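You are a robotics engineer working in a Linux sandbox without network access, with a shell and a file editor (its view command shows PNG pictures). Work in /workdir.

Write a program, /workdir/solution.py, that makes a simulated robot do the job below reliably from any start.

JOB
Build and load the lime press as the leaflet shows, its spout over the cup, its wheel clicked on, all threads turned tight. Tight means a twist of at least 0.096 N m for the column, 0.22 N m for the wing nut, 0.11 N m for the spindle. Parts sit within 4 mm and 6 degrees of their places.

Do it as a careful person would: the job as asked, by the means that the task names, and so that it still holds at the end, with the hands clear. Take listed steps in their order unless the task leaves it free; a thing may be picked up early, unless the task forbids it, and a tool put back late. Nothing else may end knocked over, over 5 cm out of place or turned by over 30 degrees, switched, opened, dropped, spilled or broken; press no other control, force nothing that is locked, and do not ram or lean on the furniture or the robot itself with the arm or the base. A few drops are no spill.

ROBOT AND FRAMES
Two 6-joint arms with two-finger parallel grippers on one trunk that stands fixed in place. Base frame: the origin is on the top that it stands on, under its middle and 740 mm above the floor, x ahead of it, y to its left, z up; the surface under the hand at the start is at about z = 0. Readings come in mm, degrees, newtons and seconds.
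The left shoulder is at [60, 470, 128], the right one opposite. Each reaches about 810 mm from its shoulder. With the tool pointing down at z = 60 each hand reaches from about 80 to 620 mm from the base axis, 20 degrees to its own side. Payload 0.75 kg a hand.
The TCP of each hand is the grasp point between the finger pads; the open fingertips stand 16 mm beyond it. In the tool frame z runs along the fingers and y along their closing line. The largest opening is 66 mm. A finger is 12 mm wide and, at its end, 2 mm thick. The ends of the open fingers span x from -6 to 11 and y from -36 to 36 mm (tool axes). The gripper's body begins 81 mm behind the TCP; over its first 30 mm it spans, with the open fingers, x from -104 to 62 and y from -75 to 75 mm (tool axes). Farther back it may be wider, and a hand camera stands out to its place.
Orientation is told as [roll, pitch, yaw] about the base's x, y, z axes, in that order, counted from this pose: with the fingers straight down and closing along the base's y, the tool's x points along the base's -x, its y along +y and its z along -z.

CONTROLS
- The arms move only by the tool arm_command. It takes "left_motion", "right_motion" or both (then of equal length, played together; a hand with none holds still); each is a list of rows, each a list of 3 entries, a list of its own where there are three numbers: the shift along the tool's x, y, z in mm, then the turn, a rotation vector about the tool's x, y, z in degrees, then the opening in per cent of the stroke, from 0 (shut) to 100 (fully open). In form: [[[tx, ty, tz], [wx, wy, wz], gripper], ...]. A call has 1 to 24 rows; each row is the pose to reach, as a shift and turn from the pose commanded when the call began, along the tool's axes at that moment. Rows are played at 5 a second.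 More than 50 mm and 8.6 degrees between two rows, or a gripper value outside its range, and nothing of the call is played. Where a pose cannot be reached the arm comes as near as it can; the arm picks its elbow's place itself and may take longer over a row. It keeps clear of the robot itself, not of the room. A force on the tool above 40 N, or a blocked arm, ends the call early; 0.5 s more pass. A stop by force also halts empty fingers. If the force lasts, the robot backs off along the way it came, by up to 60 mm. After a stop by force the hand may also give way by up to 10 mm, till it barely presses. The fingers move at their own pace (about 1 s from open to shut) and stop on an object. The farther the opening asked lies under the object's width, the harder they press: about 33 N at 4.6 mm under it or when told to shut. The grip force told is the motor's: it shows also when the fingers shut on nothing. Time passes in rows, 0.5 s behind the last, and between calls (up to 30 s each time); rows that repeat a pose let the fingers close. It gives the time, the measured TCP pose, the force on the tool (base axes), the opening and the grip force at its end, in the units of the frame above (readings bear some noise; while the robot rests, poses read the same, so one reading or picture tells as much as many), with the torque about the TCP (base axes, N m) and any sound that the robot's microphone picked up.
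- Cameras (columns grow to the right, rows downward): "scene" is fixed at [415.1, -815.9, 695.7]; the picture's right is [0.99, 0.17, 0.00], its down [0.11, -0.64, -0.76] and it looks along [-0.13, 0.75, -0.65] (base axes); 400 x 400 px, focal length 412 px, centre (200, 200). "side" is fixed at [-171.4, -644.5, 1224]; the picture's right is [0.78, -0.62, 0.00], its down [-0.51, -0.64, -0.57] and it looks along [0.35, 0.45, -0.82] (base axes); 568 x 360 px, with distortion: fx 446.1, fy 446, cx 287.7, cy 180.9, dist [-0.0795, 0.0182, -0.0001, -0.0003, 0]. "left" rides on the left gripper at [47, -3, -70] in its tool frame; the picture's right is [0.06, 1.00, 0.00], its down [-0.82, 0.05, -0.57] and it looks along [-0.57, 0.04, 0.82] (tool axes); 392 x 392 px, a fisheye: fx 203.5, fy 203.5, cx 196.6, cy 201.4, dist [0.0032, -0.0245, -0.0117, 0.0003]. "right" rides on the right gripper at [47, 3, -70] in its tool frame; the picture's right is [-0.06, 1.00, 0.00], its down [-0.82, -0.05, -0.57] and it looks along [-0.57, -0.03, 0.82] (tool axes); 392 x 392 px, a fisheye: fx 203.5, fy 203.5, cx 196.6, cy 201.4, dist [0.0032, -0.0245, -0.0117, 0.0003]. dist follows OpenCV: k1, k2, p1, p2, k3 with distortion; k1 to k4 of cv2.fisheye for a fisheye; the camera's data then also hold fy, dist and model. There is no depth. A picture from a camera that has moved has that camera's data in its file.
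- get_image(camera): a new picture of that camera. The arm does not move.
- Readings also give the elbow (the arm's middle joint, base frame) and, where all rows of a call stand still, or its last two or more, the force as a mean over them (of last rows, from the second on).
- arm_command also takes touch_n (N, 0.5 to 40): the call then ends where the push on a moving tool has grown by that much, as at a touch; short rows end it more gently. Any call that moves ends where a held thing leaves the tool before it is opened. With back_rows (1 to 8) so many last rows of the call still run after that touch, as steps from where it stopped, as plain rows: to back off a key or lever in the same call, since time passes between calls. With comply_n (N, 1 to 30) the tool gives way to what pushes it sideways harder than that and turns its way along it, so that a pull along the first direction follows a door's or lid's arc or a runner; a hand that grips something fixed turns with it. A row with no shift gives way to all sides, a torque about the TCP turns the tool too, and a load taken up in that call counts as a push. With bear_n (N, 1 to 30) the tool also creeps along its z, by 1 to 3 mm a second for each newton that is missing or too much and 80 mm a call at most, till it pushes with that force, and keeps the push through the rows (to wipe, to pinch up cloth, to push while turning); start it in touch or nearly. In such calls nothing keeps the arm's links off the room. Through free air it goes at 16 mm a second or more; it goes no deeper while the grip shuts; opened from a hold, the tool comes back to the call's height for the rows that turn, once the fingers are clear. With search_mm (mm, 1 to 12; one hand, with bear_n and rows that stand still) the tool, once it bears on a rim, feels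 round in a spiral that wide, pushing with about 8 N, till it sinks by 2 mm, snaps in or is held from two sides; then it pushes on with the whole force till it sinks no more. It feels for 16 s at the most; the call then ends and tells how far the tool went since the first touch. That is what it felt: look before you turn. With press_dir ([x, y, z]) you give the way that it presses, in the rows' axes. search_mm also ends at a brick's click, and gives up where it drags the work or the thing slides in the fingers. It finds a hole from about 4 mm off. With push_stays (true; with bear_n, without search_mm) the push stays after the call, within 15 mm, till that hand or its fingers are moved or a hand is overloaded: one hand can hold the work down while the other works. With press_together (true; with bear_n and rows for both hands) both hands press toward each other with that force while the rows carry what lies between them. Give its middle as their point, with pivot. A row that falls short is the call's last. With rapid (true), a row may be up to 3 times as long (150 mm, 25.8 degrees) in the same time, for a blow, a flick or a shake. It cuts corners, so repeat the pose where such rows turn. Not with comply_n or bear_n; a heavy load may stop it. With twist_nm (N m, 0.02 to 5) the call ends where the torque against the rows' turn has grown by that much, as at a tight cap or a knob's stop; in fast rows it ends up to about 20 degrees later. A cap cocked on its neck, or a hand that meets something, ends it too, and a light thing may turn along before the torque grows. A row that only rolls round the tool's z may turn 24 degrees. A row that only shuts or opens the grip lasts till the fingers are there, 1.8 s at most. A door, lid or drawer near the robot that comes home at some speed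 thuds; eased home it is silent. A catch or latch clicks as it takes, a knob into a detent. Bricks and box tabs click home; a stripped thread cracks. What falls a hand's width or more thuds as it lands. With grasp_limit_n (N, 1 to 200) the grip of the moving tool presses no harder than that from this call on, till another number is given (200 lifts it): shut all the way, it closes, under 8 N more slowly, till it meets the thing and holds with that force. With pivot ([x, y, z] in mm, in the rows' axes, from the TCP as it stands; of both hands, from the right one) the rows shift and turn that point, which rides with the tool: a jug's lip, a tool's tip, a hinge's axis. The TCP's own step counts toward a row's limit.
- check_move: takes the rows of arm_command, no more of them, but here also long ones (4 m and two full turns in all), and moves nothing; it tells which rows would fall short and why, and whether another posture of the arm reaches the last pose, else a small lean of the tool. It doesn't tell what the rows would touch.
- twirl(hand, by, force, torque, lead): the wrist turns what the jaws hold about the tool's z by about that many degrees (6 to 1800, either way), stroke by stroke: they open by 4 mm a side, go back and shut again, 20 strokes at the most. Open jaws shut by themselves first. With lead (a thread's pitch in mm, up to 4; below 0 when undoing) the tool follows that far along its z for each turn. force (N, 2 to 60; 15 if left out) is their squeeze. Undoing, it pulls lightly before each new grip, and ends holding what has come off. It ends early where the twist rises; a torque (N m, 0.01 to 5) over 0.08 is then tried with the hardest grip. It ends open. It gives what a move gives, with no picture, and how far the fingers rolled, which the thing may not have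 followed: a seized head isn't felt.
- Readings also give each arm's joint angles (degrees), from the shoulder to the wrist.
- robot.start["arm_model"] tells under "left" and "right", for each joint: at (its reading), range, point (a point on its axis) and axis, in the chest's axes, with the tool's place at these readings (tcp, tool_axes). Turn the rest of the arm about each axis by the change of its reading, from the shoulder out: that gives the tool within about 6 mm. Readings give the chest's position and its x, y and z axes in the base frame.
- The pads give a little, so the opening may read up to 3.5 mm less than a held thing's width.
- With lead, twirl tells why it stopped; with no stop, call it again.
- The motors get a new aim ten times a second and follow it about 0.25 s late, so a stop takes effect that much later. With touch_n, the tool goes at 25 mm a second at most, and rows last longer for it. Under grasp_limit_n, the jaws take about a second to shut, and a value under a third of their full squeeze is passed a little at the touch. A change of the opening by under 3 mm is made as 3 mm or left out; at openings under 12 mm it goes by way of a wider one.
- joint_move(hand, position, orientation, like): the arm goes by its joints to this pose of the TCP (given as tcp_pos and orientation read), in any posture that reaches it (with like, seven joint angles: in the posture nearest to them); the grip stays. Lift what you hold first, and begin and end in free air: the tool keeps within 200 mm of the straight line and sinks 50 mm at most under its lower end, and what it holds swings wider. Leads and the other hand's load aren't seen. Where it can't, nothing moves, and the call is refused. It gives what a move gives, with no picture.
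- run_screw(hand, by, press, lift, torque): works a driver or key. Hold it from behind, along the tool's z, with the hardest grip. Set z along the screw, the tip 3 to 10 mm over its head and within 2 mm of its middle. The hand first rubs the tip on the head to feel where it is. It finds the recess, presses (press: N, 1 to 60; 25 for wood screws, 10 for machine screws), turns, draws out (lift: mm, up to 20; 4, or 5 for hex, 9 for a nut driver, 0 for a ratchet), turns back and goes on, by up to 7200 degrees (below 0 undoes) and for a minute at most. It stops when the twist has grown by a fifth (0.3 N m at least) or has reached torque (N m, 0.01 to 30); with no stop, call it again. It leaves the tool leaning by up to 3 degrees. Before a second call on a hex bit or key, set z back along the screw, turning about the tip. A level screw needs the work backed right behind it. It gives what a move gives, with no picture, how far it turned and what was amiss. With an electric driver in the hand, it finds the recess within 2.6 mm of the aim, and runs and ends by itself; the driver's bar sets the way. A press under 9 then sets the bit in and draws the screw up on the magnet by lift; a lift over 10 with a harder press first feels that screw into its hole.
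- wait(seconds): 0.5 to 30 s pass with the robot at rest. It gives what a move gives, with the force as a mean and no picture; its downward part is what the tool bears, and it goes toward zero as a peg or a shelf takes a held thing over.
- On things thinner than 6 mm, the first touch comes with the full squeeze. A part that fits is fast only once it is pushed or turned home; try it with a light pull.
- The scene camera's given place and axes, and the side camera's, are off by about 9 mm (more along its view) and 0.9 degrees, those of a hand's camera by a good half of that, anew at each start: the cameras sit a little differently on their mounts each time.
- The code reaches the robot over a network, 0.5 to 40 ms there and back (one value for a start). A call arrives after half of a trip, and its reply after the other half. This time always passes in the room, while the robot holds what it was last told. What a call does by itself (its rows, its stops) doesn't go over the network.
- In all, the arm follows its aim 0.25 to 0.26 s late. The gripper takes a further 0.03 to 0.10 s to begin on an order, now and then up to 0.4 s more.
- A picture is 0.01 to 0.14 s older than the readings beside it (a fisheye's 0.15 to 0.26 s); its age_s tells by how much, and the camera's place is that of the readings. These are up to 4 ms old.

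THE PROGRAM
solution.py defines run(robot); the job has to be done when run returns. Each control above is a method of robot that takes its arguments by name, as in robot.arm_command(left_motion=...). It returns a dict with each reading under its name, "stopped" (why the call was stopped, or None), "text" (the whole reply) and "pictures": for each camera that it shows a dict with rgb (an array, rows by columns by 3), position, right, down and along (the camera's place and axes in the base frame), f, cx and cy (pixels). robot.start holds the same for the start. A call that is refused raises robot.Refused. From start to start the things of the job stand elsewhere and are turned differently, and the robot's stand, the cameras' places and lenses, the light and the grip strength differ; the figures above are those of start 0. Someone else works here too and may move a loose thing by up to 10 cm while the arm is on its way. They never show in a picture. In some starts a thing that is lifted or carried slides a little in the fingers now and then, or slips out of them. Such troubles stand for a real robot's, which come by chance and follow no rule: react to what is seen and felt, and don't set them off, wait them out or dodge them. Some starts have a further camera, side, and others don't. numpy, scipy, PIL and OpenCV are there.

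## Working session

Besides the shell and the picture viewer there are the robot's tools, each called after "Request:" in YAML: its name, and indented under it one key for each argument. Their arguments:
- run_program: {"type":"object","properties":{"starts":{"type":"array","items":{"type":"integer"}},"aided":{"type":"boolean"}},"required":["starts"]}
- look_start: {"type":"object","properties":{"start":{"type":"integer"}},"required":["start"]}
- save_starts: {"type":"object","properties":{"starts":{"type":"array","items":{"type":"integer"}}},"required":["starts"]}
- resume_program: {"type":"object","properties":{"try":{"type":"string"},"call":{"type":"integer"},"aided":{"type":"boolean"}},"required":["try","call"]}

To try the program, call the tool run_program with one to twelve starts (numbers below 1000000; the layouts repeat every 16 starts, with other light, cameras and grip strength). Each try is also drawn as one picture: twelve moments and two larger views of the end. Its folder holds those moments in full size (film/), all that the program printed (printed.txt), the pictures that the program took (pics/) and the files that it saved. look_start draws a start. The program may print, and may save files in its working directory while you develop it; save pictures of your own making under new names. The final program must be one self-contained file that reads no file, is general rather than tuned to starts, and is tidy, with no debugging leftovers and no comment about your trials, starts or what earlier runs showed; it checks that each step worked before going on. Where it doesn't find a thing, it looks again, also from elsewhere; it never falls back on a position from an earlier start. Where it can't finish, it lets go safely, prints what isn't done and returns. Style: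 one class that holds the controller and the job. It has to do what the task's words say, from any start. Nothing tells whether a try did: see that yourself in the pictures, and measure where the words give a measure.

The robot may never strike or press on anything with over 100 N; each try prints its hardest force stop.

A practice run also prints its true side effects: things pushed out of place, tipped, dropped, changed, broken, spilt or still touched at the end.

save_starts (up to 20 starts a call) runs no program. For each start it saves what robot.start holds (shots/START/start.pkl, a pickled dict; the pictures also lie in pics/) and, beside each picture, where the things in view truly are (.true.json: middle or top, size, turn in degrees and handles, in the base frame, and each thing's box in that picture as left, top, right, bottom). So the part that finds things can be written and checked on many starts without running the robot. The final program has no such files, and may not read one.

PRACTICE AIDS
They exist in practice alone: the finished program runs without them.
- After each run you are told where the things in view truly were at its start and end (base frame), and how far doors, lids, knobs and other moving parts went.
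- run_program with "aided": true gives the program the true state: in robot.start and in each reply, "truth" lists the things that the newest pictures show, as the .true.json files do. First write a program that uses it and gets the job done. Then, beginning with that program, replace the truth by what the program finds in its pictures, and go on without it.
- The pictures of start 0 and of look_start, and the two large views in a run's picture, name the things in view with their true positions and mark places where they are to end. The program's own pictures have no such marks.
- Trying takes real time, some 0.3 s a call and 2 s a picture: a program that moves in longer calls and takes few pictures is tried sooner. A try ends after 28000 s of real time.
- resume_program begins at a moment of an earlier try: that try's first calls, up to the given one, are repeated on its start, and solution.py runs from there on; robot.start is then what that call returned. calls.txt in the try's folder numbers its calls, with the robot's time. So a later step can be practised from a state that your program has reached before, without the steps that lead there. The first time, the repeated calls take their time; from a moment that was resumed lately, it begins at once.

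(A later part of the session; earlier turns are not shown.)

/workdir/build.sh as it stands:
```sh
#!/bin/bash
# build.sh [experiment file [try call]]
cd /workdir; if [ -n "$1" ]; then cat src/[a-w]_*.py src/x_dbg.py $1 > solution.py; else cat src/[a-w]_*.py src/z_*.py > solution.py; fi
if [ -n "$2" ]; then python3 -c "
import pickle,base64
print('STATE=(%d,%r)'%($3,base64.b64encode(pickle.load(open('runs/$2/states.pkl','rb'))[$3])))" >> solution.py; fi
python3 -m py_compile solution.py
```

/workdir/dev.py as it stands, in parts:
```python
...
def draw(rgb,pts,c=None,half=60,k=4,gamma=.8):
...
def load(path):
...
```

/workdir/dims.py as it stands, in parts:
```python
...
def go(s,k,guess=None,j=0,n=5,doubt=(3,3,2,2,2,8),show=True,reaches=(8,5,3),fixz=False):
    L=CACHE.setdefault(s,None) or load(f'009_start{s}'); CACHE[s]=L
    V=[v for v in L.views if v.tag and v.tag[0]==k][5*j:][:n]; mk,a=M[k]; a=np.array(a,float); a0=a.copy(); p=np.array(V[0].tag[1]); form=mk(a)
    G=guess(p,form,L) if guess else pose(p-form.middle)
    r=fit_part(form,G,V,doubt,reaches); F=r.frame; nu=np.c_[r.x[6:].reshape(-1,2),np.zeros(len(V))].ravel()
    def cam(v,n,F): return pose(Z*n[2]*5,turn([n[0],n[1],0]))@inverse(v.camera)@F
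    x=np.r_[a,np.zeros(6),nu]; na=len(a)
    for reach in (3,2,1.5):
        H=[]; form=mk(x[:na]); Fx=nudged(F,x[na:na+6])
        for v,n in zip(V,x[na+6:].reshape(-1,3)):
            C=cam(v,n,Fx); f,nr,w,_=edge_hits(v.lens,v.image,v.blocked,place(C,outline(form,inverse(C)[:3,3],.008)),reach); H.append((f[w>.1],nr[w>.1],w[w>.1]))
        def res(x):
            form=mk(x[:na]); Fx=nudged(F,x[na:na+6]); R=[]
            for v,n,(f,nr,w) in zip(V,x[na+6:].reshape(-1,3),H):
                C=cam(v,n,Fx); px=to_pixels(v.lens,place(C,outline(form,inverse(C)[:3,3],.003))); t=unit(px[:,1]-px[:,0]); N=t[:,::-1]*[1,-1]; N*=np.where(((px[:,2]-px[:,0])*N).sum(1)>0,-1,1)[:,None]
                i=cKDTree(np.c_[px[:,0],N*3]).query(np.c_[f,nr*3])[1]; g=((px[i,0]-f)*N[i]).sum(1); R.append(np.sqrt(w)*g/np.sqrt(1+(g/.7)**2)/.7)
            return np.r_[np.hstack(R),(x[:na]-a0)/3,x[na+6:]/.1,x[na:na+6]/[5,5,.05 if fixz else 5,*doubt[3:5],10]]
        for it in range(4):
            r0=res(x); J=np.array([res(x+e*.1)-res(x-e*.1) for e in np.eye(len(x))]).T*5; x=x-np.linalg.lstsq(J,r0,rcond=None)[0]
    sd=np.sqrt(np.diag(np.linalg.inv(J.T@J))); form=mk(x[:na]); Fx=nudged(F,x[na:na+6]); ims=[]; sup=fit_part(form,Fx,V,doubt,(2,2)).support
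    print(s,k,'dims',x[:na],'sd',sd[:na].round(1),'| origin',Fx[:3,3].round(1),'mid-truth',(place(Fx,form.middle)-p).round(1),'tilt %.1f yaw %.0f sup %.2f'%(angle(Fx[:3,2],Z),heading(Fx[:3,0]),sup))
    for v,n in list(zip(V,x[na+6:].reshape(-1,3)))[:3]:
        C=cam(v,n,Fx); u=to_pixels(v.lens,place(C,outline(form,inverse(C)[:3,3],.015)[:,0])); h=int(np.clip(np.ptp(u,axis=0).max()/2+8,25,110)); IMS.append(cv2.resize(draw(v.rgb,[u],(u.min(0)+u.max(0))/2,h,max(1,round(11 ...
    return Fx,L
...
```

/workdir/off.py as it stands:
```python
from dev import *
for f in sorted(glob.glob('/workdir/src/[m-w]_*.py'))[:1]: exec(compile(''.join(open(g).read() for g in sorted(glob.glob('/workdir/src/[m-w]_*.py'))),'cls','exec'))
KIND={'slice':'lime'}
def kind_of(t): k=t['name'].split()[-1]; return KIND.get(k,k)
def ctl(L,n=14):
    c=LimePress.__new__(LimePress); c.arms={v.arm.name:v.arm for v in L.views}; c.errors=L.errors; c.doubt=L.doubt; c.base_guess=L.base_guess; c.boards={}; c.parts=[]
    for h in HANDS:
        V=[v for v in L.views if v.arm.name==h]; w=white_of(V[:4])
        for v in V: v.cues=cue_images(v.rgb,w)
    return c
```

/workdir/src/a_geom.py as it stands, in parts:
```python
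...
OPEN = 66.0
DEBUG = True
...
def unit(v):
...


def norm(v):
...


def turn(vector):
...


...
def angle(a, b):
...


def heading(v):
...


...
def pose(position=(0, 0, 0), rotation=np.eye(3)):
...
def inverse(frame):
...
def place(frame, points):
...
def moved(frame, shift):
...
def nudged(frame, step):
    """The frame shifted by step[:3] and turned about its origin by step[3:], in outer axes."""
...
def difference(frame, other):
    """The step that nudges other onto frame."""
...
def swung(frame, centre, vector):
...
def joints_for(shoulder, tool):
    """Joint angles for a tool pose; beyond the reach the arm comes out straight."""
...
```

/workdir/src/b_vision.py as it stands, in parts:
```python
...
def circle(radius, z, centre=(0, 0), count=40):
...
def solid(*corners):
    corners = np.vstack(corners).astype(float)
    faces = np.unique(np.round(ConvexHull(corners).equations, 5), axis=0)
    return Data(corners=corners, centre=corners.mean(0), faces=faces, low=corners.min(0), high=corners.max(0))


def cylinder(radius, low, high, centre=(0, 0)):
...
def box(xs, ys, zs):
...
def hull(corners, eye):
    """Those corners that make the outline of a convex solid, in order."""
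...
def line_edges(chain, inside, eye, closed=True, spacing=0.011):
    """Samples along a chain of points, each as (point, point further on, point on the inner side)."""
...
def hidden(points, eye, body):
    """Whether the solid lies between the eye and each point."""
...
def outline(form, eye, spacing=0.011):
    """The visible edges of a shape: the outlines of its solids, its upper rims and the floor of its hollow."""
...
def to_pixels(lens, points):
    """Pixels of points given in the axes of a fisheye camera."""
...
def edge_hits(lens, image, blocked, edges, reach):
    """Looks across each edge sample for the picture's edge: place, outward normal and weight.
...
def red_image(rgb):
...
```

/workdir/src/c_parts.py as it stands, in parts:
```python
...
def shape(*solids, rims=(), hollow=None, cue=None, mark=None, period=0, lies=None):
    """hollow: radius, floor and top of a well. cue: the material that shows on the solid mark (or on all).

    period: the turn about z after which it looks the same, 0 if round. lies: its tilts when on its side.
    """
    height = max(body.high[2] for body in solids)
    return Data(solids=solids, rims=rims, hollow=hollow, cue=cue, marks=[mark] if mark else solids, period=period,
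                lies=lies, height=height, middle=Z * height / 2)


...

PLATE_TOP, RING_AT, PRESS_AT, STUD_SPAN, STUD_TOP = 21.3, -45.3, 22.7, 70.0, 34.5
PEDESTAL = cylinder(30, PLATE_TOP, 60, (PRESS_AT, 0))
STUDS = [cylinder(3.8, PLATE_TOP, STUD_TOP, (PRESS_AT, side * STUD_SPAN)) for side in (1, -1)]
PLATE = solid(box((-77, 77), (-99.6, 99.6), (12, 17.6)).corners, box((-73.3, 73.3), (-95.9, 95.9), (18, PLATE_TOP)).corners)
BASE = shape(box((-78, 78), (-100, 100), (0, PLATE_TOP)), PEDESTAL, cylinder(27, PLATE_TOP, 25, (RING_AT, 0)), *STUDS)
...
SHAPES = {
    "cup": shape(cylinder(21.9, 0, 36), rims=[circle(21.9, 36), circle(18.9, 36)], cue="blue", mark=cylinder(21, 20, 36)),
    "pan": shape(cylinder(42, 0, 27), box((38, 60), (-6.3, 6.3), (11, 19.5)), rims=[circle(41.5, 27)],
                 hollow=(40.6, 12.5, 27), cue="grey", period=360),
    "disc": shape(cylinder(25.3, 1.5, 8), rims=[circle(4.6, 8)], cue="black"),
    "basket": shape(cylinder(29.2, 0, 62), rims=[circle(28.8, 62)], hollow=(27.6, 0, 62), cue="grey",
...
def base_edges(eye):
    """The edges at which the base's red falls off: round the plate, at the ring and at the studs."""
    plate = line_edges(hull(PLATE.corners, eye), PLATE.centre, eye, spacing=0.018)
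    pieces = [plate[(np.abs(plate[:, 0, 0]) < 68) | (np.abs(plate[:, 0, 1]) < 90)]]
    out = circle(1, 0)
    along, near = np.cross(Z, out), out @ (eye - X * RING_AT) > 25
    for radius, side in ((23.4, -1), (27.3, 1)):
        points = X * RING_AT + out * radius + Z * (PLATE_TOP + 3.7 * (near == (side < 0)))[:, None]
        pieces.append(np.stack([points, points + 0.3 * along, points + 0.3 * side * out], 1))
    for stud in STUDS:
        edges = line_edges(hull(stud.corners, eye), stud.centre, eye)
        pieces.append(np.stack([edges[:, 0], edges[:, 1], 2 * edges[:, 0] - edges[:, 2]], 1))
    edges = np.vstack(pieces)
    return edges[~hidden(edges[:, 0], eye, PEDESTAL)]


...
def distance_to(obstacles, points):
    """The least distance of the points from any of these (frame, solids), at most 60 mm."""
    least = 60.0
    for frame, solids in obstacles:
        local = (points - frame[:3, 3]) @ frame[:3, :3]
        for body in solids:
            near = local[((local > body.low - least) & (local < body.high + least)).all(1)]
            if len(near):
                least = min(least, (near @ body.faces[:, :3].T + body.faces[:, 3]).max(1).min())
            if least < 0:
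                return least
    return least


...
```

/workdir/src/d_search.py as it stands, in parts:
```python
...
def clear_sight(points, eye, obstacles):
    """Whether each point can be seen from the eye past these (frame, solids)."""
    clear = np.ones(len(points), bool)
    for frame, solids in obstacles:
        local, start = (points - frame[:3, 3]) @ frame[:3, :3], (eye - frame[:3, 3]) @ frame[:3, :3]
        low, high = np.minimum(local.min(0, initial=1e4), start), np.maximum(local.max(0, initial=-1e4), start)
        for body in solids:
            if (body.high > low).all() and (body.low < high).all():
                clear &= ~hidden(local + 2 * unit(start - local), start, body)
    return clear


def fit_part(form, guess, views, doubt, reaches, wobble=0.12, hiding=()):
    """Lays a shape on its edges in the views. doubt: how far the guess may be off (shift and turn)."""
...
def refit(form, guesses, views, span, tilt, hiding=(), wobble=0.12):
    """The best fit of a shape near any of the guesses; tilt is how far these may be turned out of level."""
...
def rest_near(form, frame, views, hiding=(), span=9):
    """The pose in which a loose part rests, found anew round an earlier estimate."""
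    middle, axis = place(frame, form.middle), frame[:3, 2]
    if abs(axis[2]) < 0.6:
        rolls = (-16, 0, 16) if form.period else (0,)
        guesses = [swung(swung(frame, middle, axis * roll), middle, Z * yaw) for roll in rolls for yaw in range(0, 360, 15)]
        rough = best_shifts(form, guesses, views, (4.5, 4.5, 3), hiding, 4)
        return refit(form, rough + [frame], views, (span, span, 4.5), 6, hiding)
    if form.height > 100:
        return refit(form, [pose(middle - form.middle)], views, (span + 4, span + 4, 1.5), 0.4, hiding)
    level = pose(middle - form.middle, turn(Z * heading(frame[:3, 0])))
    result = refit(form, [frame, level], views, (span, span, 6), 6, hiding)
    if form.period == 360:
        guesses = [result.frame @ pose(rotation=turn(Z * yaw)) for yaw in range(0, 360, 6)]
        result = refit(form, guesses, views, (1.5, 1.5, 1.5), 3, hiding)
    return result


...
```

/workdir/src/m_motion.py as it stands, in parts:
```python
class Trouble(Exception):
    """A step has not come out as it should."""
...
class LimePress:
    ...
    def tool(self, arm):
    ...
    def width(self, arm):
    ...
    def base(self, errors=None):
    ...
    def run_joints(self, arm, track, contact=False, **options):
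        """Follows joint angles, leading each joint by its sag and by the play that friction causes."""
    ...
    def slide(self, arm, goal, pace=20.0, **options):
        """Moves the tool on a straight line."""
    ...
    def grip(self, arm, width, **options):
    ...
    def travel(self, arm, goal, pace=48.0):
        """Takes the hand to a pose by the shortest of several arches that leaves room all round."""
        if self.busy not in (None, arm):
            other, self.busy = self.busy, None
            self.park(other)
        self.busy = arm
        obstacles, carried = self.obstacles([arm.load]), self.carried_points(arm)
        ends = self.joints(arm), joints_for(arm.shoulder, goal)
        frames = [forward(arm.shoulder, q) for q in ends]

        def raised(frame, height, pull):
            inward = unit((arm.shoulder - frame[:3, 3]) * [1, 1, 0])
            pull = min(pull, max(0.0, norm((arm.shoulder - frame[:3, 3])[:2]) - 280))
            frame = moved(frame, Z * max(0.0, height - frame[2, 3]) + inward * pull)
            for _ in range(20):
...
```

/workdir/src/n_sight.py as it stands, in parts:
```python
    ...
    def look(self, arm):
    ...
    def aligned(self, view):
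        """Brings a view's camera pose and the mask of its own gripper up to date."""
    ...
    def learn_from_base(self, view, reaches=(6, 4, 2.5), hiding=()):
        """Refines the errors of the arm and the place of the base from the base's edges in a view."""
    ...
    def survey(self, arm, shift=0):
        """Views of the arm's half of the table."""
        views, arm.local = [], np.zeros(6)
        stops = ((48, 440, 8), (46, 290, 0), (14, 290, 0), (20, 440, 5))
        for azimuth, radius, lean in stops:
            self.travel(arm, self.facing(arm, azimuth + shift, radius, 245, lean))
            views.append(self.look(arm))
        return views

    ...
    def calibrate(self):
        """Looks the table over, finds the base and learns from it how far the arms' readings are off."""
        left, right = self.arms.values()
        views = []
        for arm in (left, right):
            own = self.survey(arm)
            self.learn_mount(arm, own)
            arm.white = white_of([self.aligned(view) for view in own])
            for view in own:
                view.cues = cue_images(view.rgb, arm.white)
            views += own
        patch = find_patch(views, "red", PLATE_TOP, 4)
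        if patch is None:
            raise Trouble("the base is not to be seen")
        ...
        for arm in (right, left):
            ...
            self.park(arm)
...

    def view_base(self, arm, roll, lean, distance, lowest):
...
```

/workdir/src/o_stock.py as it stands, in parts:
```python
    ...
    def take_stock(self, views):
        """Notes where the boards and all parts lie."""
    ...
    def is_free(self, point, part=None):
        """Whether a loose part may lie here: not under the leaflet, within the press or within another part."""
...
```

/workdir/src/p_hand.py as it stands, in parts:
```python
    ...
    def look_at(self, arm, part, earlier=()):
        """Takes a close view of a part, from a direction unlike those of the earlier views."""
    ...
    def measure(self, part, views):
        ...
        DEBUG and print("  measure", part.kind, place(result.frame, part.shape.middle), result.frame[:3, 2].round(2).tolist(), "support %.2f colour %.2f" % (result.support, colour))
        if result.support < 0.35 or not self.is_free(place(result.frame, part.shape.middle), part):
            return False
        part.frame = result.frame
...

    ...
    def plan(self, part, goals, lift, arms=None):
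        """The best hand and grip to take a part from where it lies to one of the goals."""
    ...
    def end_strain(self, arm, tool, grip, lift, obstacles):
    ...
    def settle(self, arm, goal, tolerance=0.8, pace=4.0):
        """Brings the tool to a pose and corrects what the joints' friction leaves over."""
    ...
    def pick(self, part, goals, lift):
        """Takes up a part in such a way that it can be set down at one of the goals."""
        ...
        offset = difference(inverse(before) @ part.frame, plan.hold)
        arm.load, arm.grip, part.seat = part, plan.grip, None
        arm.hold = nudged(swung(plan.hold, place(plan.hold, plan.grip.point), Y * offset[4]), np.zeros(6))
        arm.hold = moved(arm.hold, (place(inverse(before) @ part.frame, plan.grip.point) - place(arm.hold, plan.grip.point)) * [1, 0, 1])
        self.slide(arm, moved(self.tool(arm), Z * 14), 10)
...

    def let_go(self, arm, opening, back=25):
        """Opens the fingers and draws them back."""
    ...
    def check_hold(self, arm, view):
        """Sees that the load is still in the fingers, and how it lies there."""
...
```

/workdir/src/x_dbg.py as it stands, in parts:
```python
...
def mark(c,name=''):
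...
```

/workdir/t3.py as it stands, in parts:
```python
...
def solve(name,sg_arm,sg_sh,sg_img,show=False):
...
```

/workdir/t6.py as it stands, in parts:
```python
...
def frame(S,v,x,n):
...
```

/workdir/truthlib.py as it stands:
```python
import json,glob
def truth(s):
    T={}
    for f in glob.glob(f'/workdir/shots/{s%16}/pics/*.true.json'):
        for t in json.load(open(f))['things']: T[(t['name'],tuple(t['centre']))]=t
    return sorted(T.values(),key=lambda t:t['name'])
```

View /workdir/v/s.png

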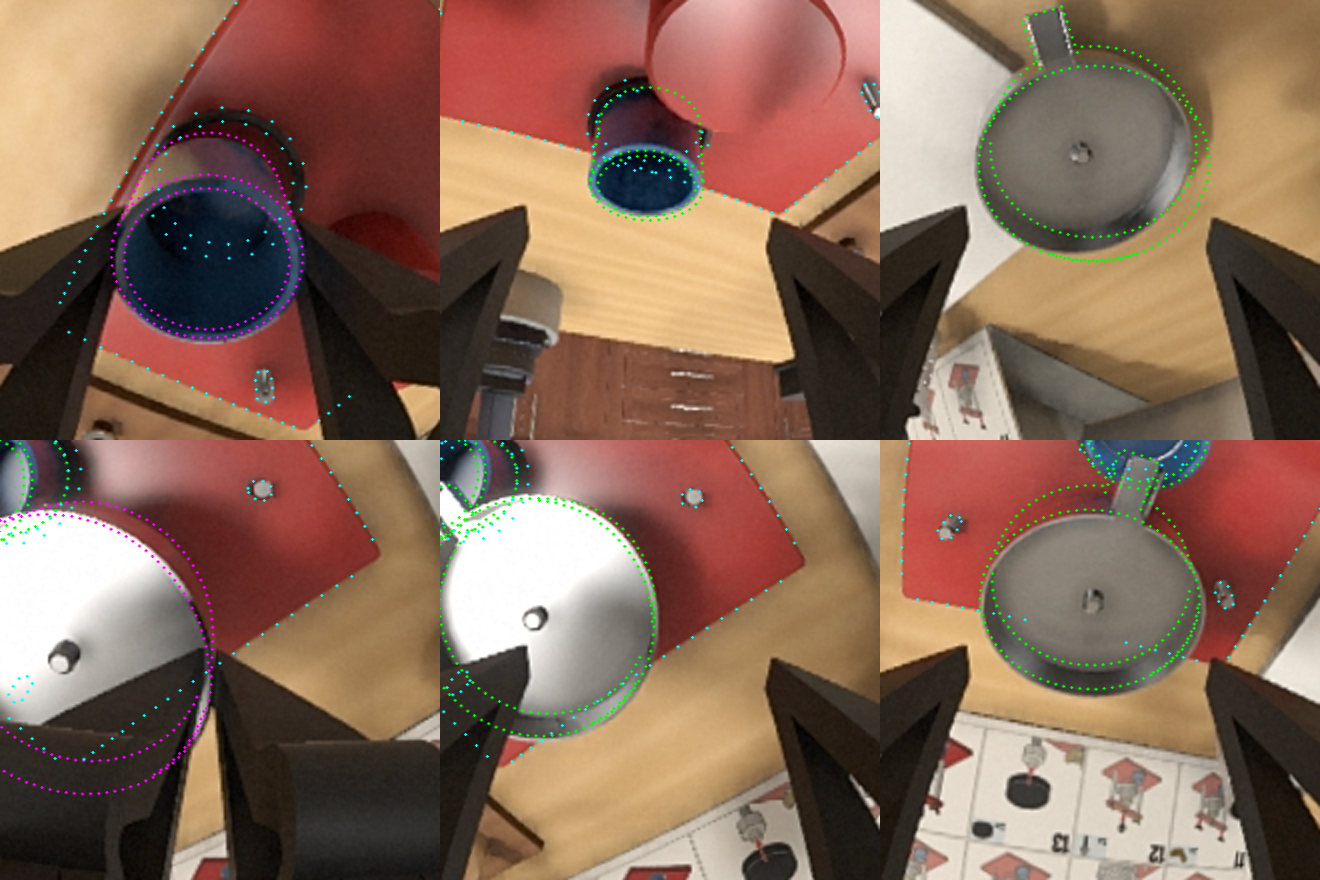

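```bash
cd /workdir && cat > dims2.py <<'E'
from dev import *
from scipy.optimize import least_squares
from scipy.spatial import cKDTree
def go(V,edges_of,a,F,image=lambda v:v.image,free=.1,blocked=lambda v:v.blocked,name='',sd0=3,half=90,hz=5,reaches=(4,3,2,1.5)):
    """edges_of(a,eye,spacing)"""
    a0=np.array(a,float); na=len(a0); x=np.r_[a0,np.zeros(6+6*len(V))]; I=[image(v) for v in V]
    def cam(v,n,F): return pose(n[3:]*5,turn(n[:3]))@inverse(v.camera)@F
    for reach in reaches:
        H=[]; Fx=nudged(F,x[na:na+6])
        for v,im,n in zip(V,I,x[na+6:].reshape(-1,6)):
            C=cam(v,n,Fx); f,nr,w,_=edge_hits(v.lens,im,blocked(v),place(C,edges_of(x[:na],inverse(C)[:3,3],.008)),reach); H.append((f[w>.1],nr[w>.1],w[w>.1]))
        def one(i,x):
            v=V[i]; f,nr,w=H[i]; C=cam(v,x[na+6+6*i:][:6],nudged(F,x[na:na+6])); px=to_pixels(v.lens,place(C,edges_of(x[:na],inverse(C)[:3,3],.003))); t=unit(px[:,1]-px[:,0]); N=t[:,::-1]*[1,-1]; N*=np.where(((px[:,2]-px[:,0])*N).sum(1)>0,-1,1)[:,None]
            j=cKDTree(np.c_[px[:,0],N*3]).query(np.c_[f,nr*3])[1]; g=((px[j,0]-f)*N[j]).sum(1); return np.sqrt(w)*g/np.sqrt(1+(g/.7)**2)/.7
        P=1/np.r_[np.broadcast_to(sd0,na),5,5,hz,3,3,10,np.full(6*len(V),free)]; x0=np.r_[a0,np.zeros(len(x)-na)]
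        for it in range(3):
            A=np.diag(P**2); b=P**2*(x-x0); cost=0
            for i in range(len(V)):
                r=one(i,x); J=np.zeros((len(r),len(x))); cost+=r@r
                for k in [*range(na+6),*range(na+6+6*i,na+12+6*i)]:
                    e=np.eye(len(x))[k]*(.1 if k<na+6 else .02); J[:,k]=(one(i,x+e)-one(i,x-e))/(2*e[k])
                A+=J.T@J; b+=J.T@r
            x=x-np.linalg.solve(A,b)
    Fx=nudged(F,x[na:na+6]); print(name,'dims',x[:na],'sd',np.sqrt(np.diag(np.linalg.inv(A)))[:na].round(1),'origin',Fx[:3,3].round(1),'tilt %.1f'%angle(Fx[:3,2],Z),'rms %.2f'%np.sqrt(cost/sum(h[2].sum() for h in H)))
    ims=[]
    for v,n in zip(V,x[na+6:].reshape(-1,6)):
        C=cam(v,n,Fx); u=to_pixels(v.lens,place(C,edges_of(x[:na],inverse(C)[:3,3],.02)[:,0])); ims.append(cv2.resize(draw(v.rgb,[u],np.median(u,0),half,2),(330,330),interpolation=cv2.INTER_AREA))
    return x[:na],Fx,ims
def shaped(mk):
    cache={}
    def f(a,eye,sp):
        k=tuple(a)
        if k not in cache: cache[k]=mk(a)
        return outline(cache[k],eye,sp)
    return f
E
cat > t13.py <<'E'
from dims2 import *
L=load('019_start0'); print([ (i,v.tag) for i,v in enumerate(L.views[:20])][8:])
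V=L.views[8:20]
def be(a,eye,sp):
    hx,hy,lo,rx,ri,ro,rh,px,sy,sr,st=a
    P=box((-hx,hx),(-hy,hy),(lo,18)); pl=line_edges(hull(P.corners,eye),P.centre,eye,spacing=sp*1.5); pcs=[pl[(np.abs(pl[:,0,0])<68)|(np.abs(pl[:,0,1])<90)]]
    out=circle(1,0,count=int(.6/sp)); along,near=np.cross(Z,out),out@(eye-X*rx)>25
    for r,s in((ri,-1),(ro,1)):
        p=X*rx+out*r+Z*np.where(near==(s<0),rh,18)[:,None]; pcs.append(np.stack([p,p+.3*along,p+.3*s*out],1))
    for s in(1,-1):
        S=cylinder(sr,18,st,(px,s*sy)); e=line_edges(hull(S.corners,eye),S.centre,eye,spacing=sp*.5); pcs.append(np.stack([e[:,0],e[:,1],2*e[:,0]-e[:,2]],1))
    e=np.vstack(pcs); return e[~hidden(e[:,0],eye,PEDESTAL)]
a,F,ims=go(V,be,[77.5,99.8,10,-45.3,23.4,27.3,25,22.7,70,3.8,34.5],L.base,image=lambda v:red_image(v.rgb),free=.2,name='base',half=110,reaches=(3,2))
cv2.imwrite('v/s.png',np.hstack(ims[6:10]))
E
time python3 t13.py; python3 -c "
from truthlib import truth
for t in truth(0): print(t['name'],t['size'])"
```

```text
[(8, 'view_base'), (9, 'view_base'), (10, 'view_base'), (11, 'view_base'), (12, 'view_base'), (13, 'view_base'), (14, 'view_base'), (15, 'view_base'), (16, 'view_base'), (17, 'view_base'), (18, 'view_base'), (19, 'view_base')]
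base dims [ 76.57  99.09  10.65 -45.12  23.98  26.72  25.29  22.9   69.98   3.69  33.94] sd [0.2 0.3 0.9 0.1 0.1 0.1 0.2 0.1 0.2 0.1 0.3] origin [311.3 -26.2   1.2] tilt 0.1 rms 0.35
black drain disc [51.0, 51.0, 8.0]
blue juice cup [44.0, 44.0, 36.0]
column [19.0, 19.0, 167.0]
column [19.0, 19.0, 167.0]
juice pan [84.0, 102.0, 27.0]
lime slice [46.0, 46.0, 12.0]
lime slice [46.0, 46.0, 12.0]
red crossbar [176.0, 30.0, 18.0]
red press base [200.0, 155.0, 60.0]
spindle [28.0, 28.0, 78.0]
steel basket [59.0, 59.0, 62.0]
washer [22.0, 22.0, 3.0]
washer [22.0, 22.0, 3.0]
wing nut [39.0, 16.0, 21.0]
wing nut [39.0, 16.0, 21.0]
wooden plunger [51.0, 51.0, 56.0]
real	0m9.852s
user	0m17.179s
sys	0m0.222s
```

```bash
cd /workdir && python3 - <<'E'
import re
s=open('src/c_parts.py').read()
s=s.replace("21.3, -45.3, 22.7, 70.0, 34.5","18.0, -45.1, 22.9, 70.0, 34.0")
s=s.replace("PLATE = solid(box((-77, 77), (-99.6, 99.6), (12, 17.6)).corners, box((-73.3, 73.3), (-95.9, 95.9), (18, PLATE_TOP)).corners)","PLATE = box((-76.6, 76.6), (-99.1, 99.1), (10.6, PLATE_TOP))")
s=s.replace("cylinder(3.8, PLATE_TOP, STUD_TOP","cylinder(3.7, PLATE_TOP, STUD_TOP")
s=s.replace("((23.4, -1), (27.3, 1))","((24.0, -1), (26.7, 1))").replace("PLATE_TOP + 3.7 *","PLATE_TOP + 7.3 *")
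open('src/c_parts.py','w').write(s)
E
cat > t13.py <<'E'
from dims2 import *
L=load('019_start0')
mk=shaped(lambda a:shape(cylinder(a[0],a[1],27),cylinder(a[2],0,a[1]),box((38,a[3]),(-a[4],a[4]),(a[5],a[6])),rims=[circle(a[0]-.4,27),circle(a[9],a[10])],hollow=(a[7],a[8],27)))
a=[42,8,33,60,6.3,11,19.5,40.6,12.5,3.5,20]
I=[]
V=[L.views[i] for i in (26,27,36,37,46,47,66,67,68)]; F=dict(V[-1].parts)['pan']
a1,F1,ims=go(V,mk,a,F,name='pan',half=70,reaches=(6,4,3,2,1.5)); I+=ims[:2]
V=[L.views[i] for i in (70,71)]; F=moved(dict(V[-1].parts)['pan'],[1,1,3])
a1,F1,ims=go(V,mk,a1,F,name='pan',half=70,sd0=1); I+=ims
for s in (0,3):
    L=load('009_start%d'%s); V=[v for v in L.views if v.tag and v.tag[0]=='pan'][:5]; p=np.array(V[0].tag[1]); form=SHAPES['pan']
    G=[pose(p-turn(t)@turn(Z*y)@[8,0,13],turn(t)@turn(Z*y)) for y in range(0,360,10) for t in [Z*0]+[turn(Z*k)@X*15 for k in range(0,360,45)]]
    F=refit(form,G,V[:2],(6,6,3),6).frame
    a2,F1,ims=go(V,mk,a,F,name='pan',half=70); I+=ims[:2]
cv2.imwrite('v/s.png',np.vstack([np.hstack(I[:4]),np.hstack(I[4:])]))
E
time python3 t13.py
```

```text
pan dims [41.93  8.29 33.   59.69  5.99 11.12 18.33 41.16 11.19  3.5  20.  ] sd [0.  0.1 3.  0.1 0.1 0.4 0.3 0.1 0.2 3.  3. ] origin [432.1 344.    8. ] tilt 15.5 rms 0.40
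pan dims [42.22  9.09 33.   59.07  6.58 10.34 18.82 40.71 12.46  3.5  20.  ] sd [0.  0.2 1.  0.3 0.2 0.7 0.6 0.2 0.4 1.  1. ] origin [335.4 -25.1  51.4] tilt 0.4 rms 0.48
pan dims [41.83  8.27 33.   59.37  6.51 10.63 18.95 41.18 11.23  3.5  20.  ] sd [0.  0.1 3.  0.2 0.1 0.5 0.3 0.1 0.2 3.  3. ] origin [431.4 342.9   7.2] tilt 15.3 rms 0.40
pan dims [41.76  6.85 33.   60.8   3.38  6.58 16.13 41.14 11.63  3.5  20.  ] sd [0.  0.3 3.  0.4 0.2 0.5 1.  0.1 0.3 3.  3. ] origin [503.8 319.4   9.1] tilt 1.8 rms 0.43
real	2m34.235s
user	2m39.592s
sys	0m5.810s
```

View /workdir/v/s.png

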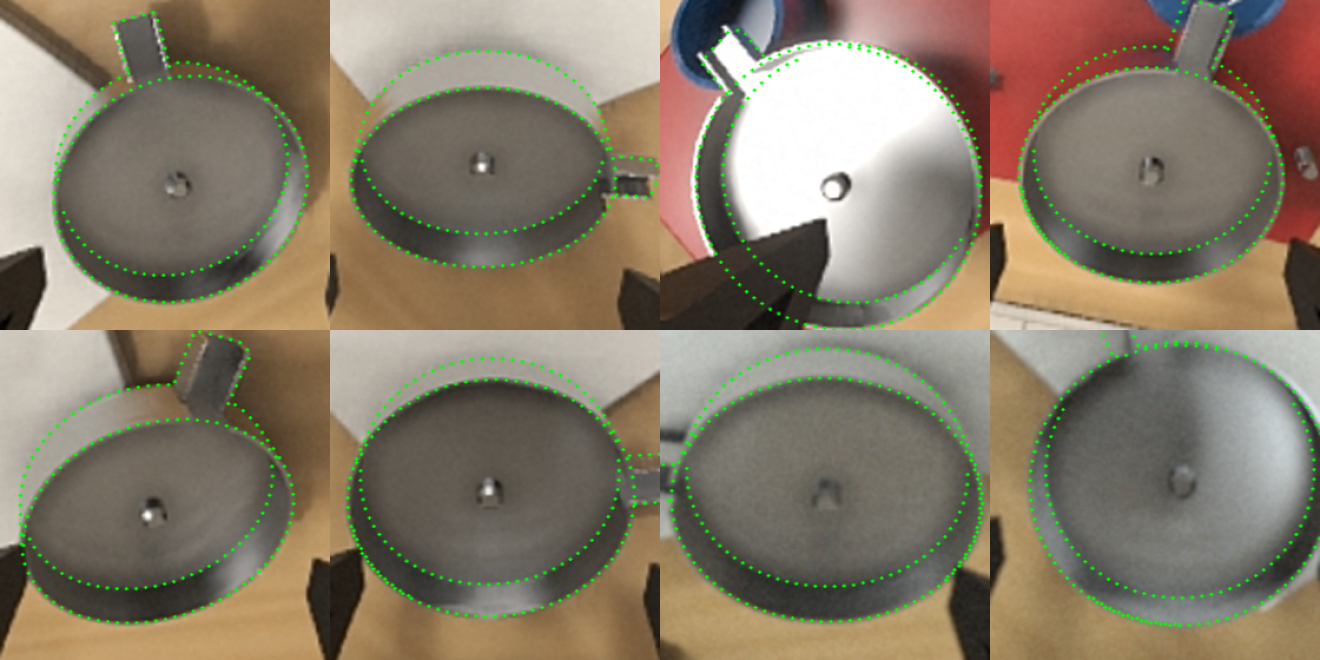

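```bash
cd /workdir && python3 - <<'E'
s=open('src/c_parts.py').read()
old=s[s.index('    "pan": shape('):s.index('    "disc": shape(')]
s=s.replace(old,'''    "pan": shape(cylinder(41.9, 8.3, 27), cylinder(33, 0, 8.3), box((38, 59.5), (-6.2, 6.2), (11, 18.6)),
                 rims=[circle(41.5, 27)], hollow=(41.1, 11.2, 27), cue="grey", period=360),
''')
open('src/c_parts.py','w').write(s)
s=open('src/d_search.py').read()
s=s.replace('''    result = refit(form, [frame, level], views, (span, span, 6), 6, hiding)
''','''    result = refit(form, [frame, level], views, (span, span, 6), 6, hiding)
    if result.support < 0.6:
        tipped = [swung(level, middle, turn(Z * side) @ X * 15) for side in range(0, 360, 45)]
        result = max(result, refit(form, tipped, views, (span + 4, span + 4, 7.5), 6, hiding), key=lambda each: each.support)
''')
open('src/d_search.py','w').write(s)
s=open('src/m_motion.py').read()
s=s.replace('''        self.busy = arm
        obstacles''','''        self.busy, arm.local = arm, np.zeros(6)
        obstacles''')
open('src/m_motion.py','w').write(s)
s=open('src/n_sight.py').read()
s=s.replace("views, arm.local = [], np.zeros(6)","views = []")
open('src/n_sight.py','w').write(s)
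E
cat > t14.py <<'E'
from off import *
L=load('019_start0'); form=SHAPES['pan']
for i in (26,36,46,66):
    V=L.views[i:i+2]; F=dict(V[0].parts)['pan']; t=time.time(); r=rest_near(form,F,V); print(i,place(F,form.middle),place(r.frame,form.middle),r.frame[:3,2],'%.2f yaw %.0f %.1fs'%(r.support,heading(r.frame[:3,0]),time.time()-t))
E
python3 t14.py
```

```text
26 [436.29 352.46  28.7 ] [433.99 347.42  20.68] [0.1  0.25 0.96] 0.66 yaw 148 1.5s
36 [586.33 607.1   25.67] [597.67 606.84  32.33] [0.02 0.17 0.99] 0.09 yaw -140 1.4s
46 [436.44 352.58  28.18] [433.93 347.5   21.1 ] [0.1  0.25 0.96] 0.67 yaw 148 1.4s
66 [435.13 348.25  16.  ] [433.72 347.37  21.2 ] [0.1  0.25 0.96] 0.66 yaw 147 0.6s
```

```bash
cd /workdir && python3 - <<'E'
s=open('src/b_vision.py').read()
s=s.replace("low=corners.min(0), high=corners.max(0))","low=corners.min(0), high=corners.max(0),\n                hollow=None)")
open('src/b_vision.py','w').write(s)
s=open('src/c_parts.py').read()
s=s.replace('''    height = max(body.high[2] for body in solids)
''','''    height, solids[0].hollow = max(body.high[2] for body in solids), hollow
''')
s=s.replace('''                least = min(least, (near @ body.faces[:, :3].T + body.faces[:, 3]).max(1).min())
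''','''                gaps = (near @ body.faces[:, :3].T + body.faces[:, 3]).max(1)
                if body.hollow:
                    radius, floor, _ = body.hollow
                    gaps = np.maximum(gaps, np.minimum(radius - np.hypot(*near[:, :2].T), near[:, 2] - floor))
                least = min(least, gaps.min())
''')
open('src/c_parts.py','w').write(s)
s=open('src/d_search.py').read()
s=s.replace('''                clear &= ~hidden(local + 2 * unit(start - local), start, body)
''','''                past = ~hidden(local + 2 * unit(start - local), start, body)
                if body.hollow:
                    radius, floor, top = body.hollow
                    at_top = local + (start - local) * ((top - local[:, 2]) / (start[2] - local[:, 2]))[:, None]
                    past |= (np.hypot(*at_top[:, :2].T) < radius) & (np.hypot(*local[:, :2].T) < radius) & (local[:, 2] > floor - 3)
                clear &= past
''')
open('src/d_search.py','w').write(s)
s=open('src/p_hand.py').read()
s=s.replace('''        if result.support < 0.35 or not self.is_free(place(result.frame, part.shape.middle), part):
            return False''','''        twins = [other.frame for other in self.parts if other.kind == part.kind and other is not part and other.frame is not None]
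        if result.support < 0.35 or any(norm(place(twin - result.frame, part.shape.middle)) < 9 for twin in twins):
            return False''')
s=s.replace('''        arm.load, arm.grip, part.seat = part, plan.grip, None
        arm.hold = nudged(swung(plan.hold, place(plan.hold, plan.grip.point), Y * offset[4]), np.zeros(6))
''','''        arm.load, arm.grip, part.seat, part.source = part, plan.grip, None, part.frame
        arm.hold = swung(plan.hold, place(plan.hold, plan.grip.point), Y * offset[4])
''')
open('src/p_hand.py','w').write(s)
E
cat > src/q_set.py <<'E'

    # ------------------------------------------------------------ setting parts in their places

    def in_view(self, without):
        """The parts as they may hide others from a camera, those in the hands included."""
        for arm in self.arms.values():
            if arm.load:
                arm.load.frame = self.tool(arm) @ arm.hold
        return [(part.frame, part.shape.solids) for part in self.parts if part.frame is not None and part is not without]

    def sight_base(self, view):
        """Takes up where the base stands now; the hands may have nudged it."""
        self.doubt[24:, 24:] += np.diag([0.8, 0.8, 0.3]) ** 2
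        before = self.base()
        seen = self.learn_from_base(view, (8, 5, 3, 2.5), self.in_view(None))
        view.arm.local = view.local
        DEBUG and print("  base", seen, difference(self.base(), before)[[0, 1, 5]])
        return seen

    def sight_part(self, part, views, doubt=1.5):
        """Takes up where a part that is in the press stands now."""
        result = fit_part(part.shape, part.frame, views, (doubt, doubt, 0.3, 0.1, 0.1, 1), (5, 3, 2), hiding=self.in_view(part))
        DEBUG and print("  sight", part.kind, "%.2f" % result.support, result.count, difference(result.frame, part.frame)[[0, 1, 2, 5]])
        if result.support > 0.35 and result.count > 15:
            part.frame, part.seat = result.frame, inverse(self.base()) @ result.frame
        return result.support

    def goal(self, site):
        return (site.on.frame if site.on else self.base()) @ site.at

    def turns_of(self, part):
        period = 15 if part.kind == "nut" else part.shape.period or 15
        return [pose(rotation=turn(Z * yaw)) for yaw in range(0, 360, period)]

    def height(self, arm, goal):
        """How far the load is above a goal."""
        return place(self.tool(arm) @ arm.hold, arm.grip.point * [1, 1, 0])[2] - goal[2, 3]

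    def hold_at(self, arm, goal, height, shift=np.zeros(3)):
        return moved(goal, shift + Z * height) @ inverse(arm.hold)

    def hover(self, arm, site):
        """Brings the load over its site and takes a look at both; gives its goal, turned as the hand likes it."""
        part, obstacles, lift = arm.load, self.obstacles([arm.load]), site.entry + 12
        spin = min(self.turns_of(part), key=lambda spin: self.end_strain(
            arm, moved(self.goal(site), Z * site.release) @ spin @ inverse(arm.hold), arm.grip, lift - site.release, obstacles))
        self.travel(arm, self.hold_at(arm, self.goal(site) @ spin, lift), pace=36)
        view = self.look(arm)
        self.sight_base(view)
        self.check_hold(arm, view)
        if site.on:
            self.sight_part(site.on, [view])
        return self.goal(site) @ spin

    def press_to(self, arm, goal, height, shift=np.zeros(3)):
        """Lowers the load towards a height; gives the height that it gets to."""
        start = self.height(arm, goal)
        heights = list(np.linspace(start, height, int(abs(start - height) / 3) + 2)[1:]) + [height]
        self.run_joints(arm, [joints_for(arm.shoulder, self.hold_at(arm, goal, h, shift)) for h in heights], contact=True)
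        return self.height(arm, goal)

    def feed(self, arm, goal, entry, step):
        """Pokes the load at its seat, in widening rings, until it sinks past the entry; gives the shift that fits."""
        rings = [ring * step * turn(Z * (at + 30 * ring)) @ X for ring in (1, 2) for at in range(0, 360, 60 // ring)]
        for shift in [np.zeros(3)] + rings:
            self.slide(arm, self.hold_at(arm, goal, entry + 7, shift), 5)
            self.settle(arm, self.hold_at(arm, goal, entry + 3, shift), max(0.6, step / 2.5))
            error = (self.tool(arm) @ arm.hold)[:3, 3] - goal[:3, 3]
            reached = self.press_to(arm, goal, max(entry - 6, -2.5), shift)
            if entry - 3 < reached < entry + 2 and self.reply[arm.name + "_ft_force"][2] < 6:
                reached = self.press_to(arm, goal, max(entry - 9, -4.5), shift)
            DEBUG and print("  poke", shift[:2], "at", error, "reached %.1f of entry %.1f" % (reached, entry), self.reply[arm.name + "_ft_force"])
            if reached < entry - 3:
                return shift
            if self.width(arm) < arm.grip.width - 4.5:
                break
        self.slide(arm, self.hold_at(arm, goal, entry + 12), 5)
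        raise Trouble(f"the {arm.load.kind} does not go into its place")

    def fetch(self, part, site):
        """The arm that holds the part, ready for its site; takes it up if none does."""
        for arm in self.arms.values():
            if arm.load is part:
                return arm
        goal = moved(self.goal(site), Z * site.release)
        return self.pick(part, [goal @ spin for spin in self.turns_of(part)], site.entry + 12 - site.release)

    def set_in(self, part, site):
        """Fetches a part and lowers it onto its seat; gives the arm, which still holds it."""
        arm = self.fetch(part, site)
        goal = self.hover(arm, site)
        if site.release > max(0, site.entry - 6):
            self.settle(arm, self.hold_at(arm, goal, site.entry + 3))
            self.settle(arm, self.hold_at(arm, goal, site.release))
        else:
            shift = self.feed(arm, goal, site.entry, site.step)
            if self.height(arm, goal) > site.release + 1:
                self.press_to(arm, goal, site.release - 2 * (site.release == 0), shift)
        DEBUG and print("  down to %.1f" % self.height(arm, goal), self.reply[arm.name + "_ft_force"])
        part.goal = goal
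        return arm

    def leave(self, arm):
        """Lets go of the load at its seat."""
        part = arm.load
        self.let_go(arm, min(arm.grip.opening, arm.grip.width + 9))
        part.frame, part.seat = part.goal, inverse(self.base()) @ part.goal

    def inspect(self, arm, part, views):
        """Measures where a part has come to rest in the press; it counts as loose again if that is not its seat."""
        self.sight_base(views[0])
        views.append(self.look_at(arm, part, views))
        self.sight_base(views[1])
        result = refit(part.shape, [part.frame], [self.aligned(view) for view in views], (4.5, 4.5, 7.5), 3, self.in_view(part))
        error = difference(result.frame, part.frame)
        DEBUG and print("  inspect", part.kind, "%.2f" % result.support, error, (inverse(self.base()) @ result.frame)[:3, 3])
        askew = norm(error[3:5]) > 5 or (part.shape.period and abs(error[5]) > 4.5)
        if result.support < 0.3 or norm(error[:2]) > 3.8 or abs(error[2]) > 3.5 or askew:
            part.frame, part.seat = result.frame, None
            raise Trouble(f"the {part.kind} does not sit in its place")
        part.frame = nudged(part.frame, error * [1, 1, 0, 0, 0, 1])
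        part.seat = inverse(self.base()) @ part.frame

    def stack(self, part, site):
        arm = self.set_in(part, site)
        self.leave(arm)
        self.grip(arm, OPEN)
        self.inspect(arm, part, [self.look(arm)])
E
cat >> src/c_parts.py <<'E'


def site(on, position, entry, step=2.0, release=0.0, yaw=0):
    """A seat on a part (or on the base), entered at the height entry; the hand lets go at the height release."""
    return Data(on=on, at=pose(position, turn(Z * yaw)), entry=entry, step=step, release=release)
E
cat > ex.py <<'E'
def rel(name):
    b=TRUTH['red press base'][0]; R=turn(Z*(b['yaw']+90)).T
    return [((R@(np.array(t['centre'])-[*b['centre'][:2],0])).round(1).tolist(),t['yaw'],t['tilt']) for n in TRUTH if name in n for t in TRUTH[n]]
def P(c,kind,i=0): return [p for p in c.parts if p.kind==kind][i]
def att(c,f,*a):
    for k in range(3):
        try: f(*a); break
        except Trouble as e: print('TROUBLE',e)
    else: raise Trouble('gave up')
    print('TRUE',a[0].kind,rel(a[0].kind)); mark(c,a[0].kind)
def lime(c,p,s):
    arm=c.set_in(p,s); c.leave(arm); c.grip(arm,OPEN); c.look(arm)
def experiment(c):
    views=c.calibrate(); c.take_stock(views)
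    for arm in c.arms.values():
        for roll,lean,d in ((0,25,170),(50,5,170),(-50,5,170)): c.view_base(arm,roll,lean,d,120)
    mark(c)
    cup,pan,disc,basket,plunger=(P(c,k) for k in('cup','pan','disc','basket','plunger'))
    att(c,c.stack,cup,site(None,[RING_AT,0,PLATE_TOP],7.3))
    att(c,c.stack,pan,site(None,[PRESS_AT,0,52],8,1.6,yaw=180))
    att(c,c.stack,disc,site(pan,[0,0,11.2],8,1.3))
    att(c,c.stack,basket,site(disc,[0,0,0],8))
    for i in(0,1): att(c,lambda p,s:lime(c,p,s),P(c,'lime',i),site(basket,[0,0,8+12*i],54-12*i,release=50.5-12*i))
    att(c,c.stack,plunger,site(basket,[0,0,32],30))
E
./build.sh ex.py && echo ok
```

```text
ok
```

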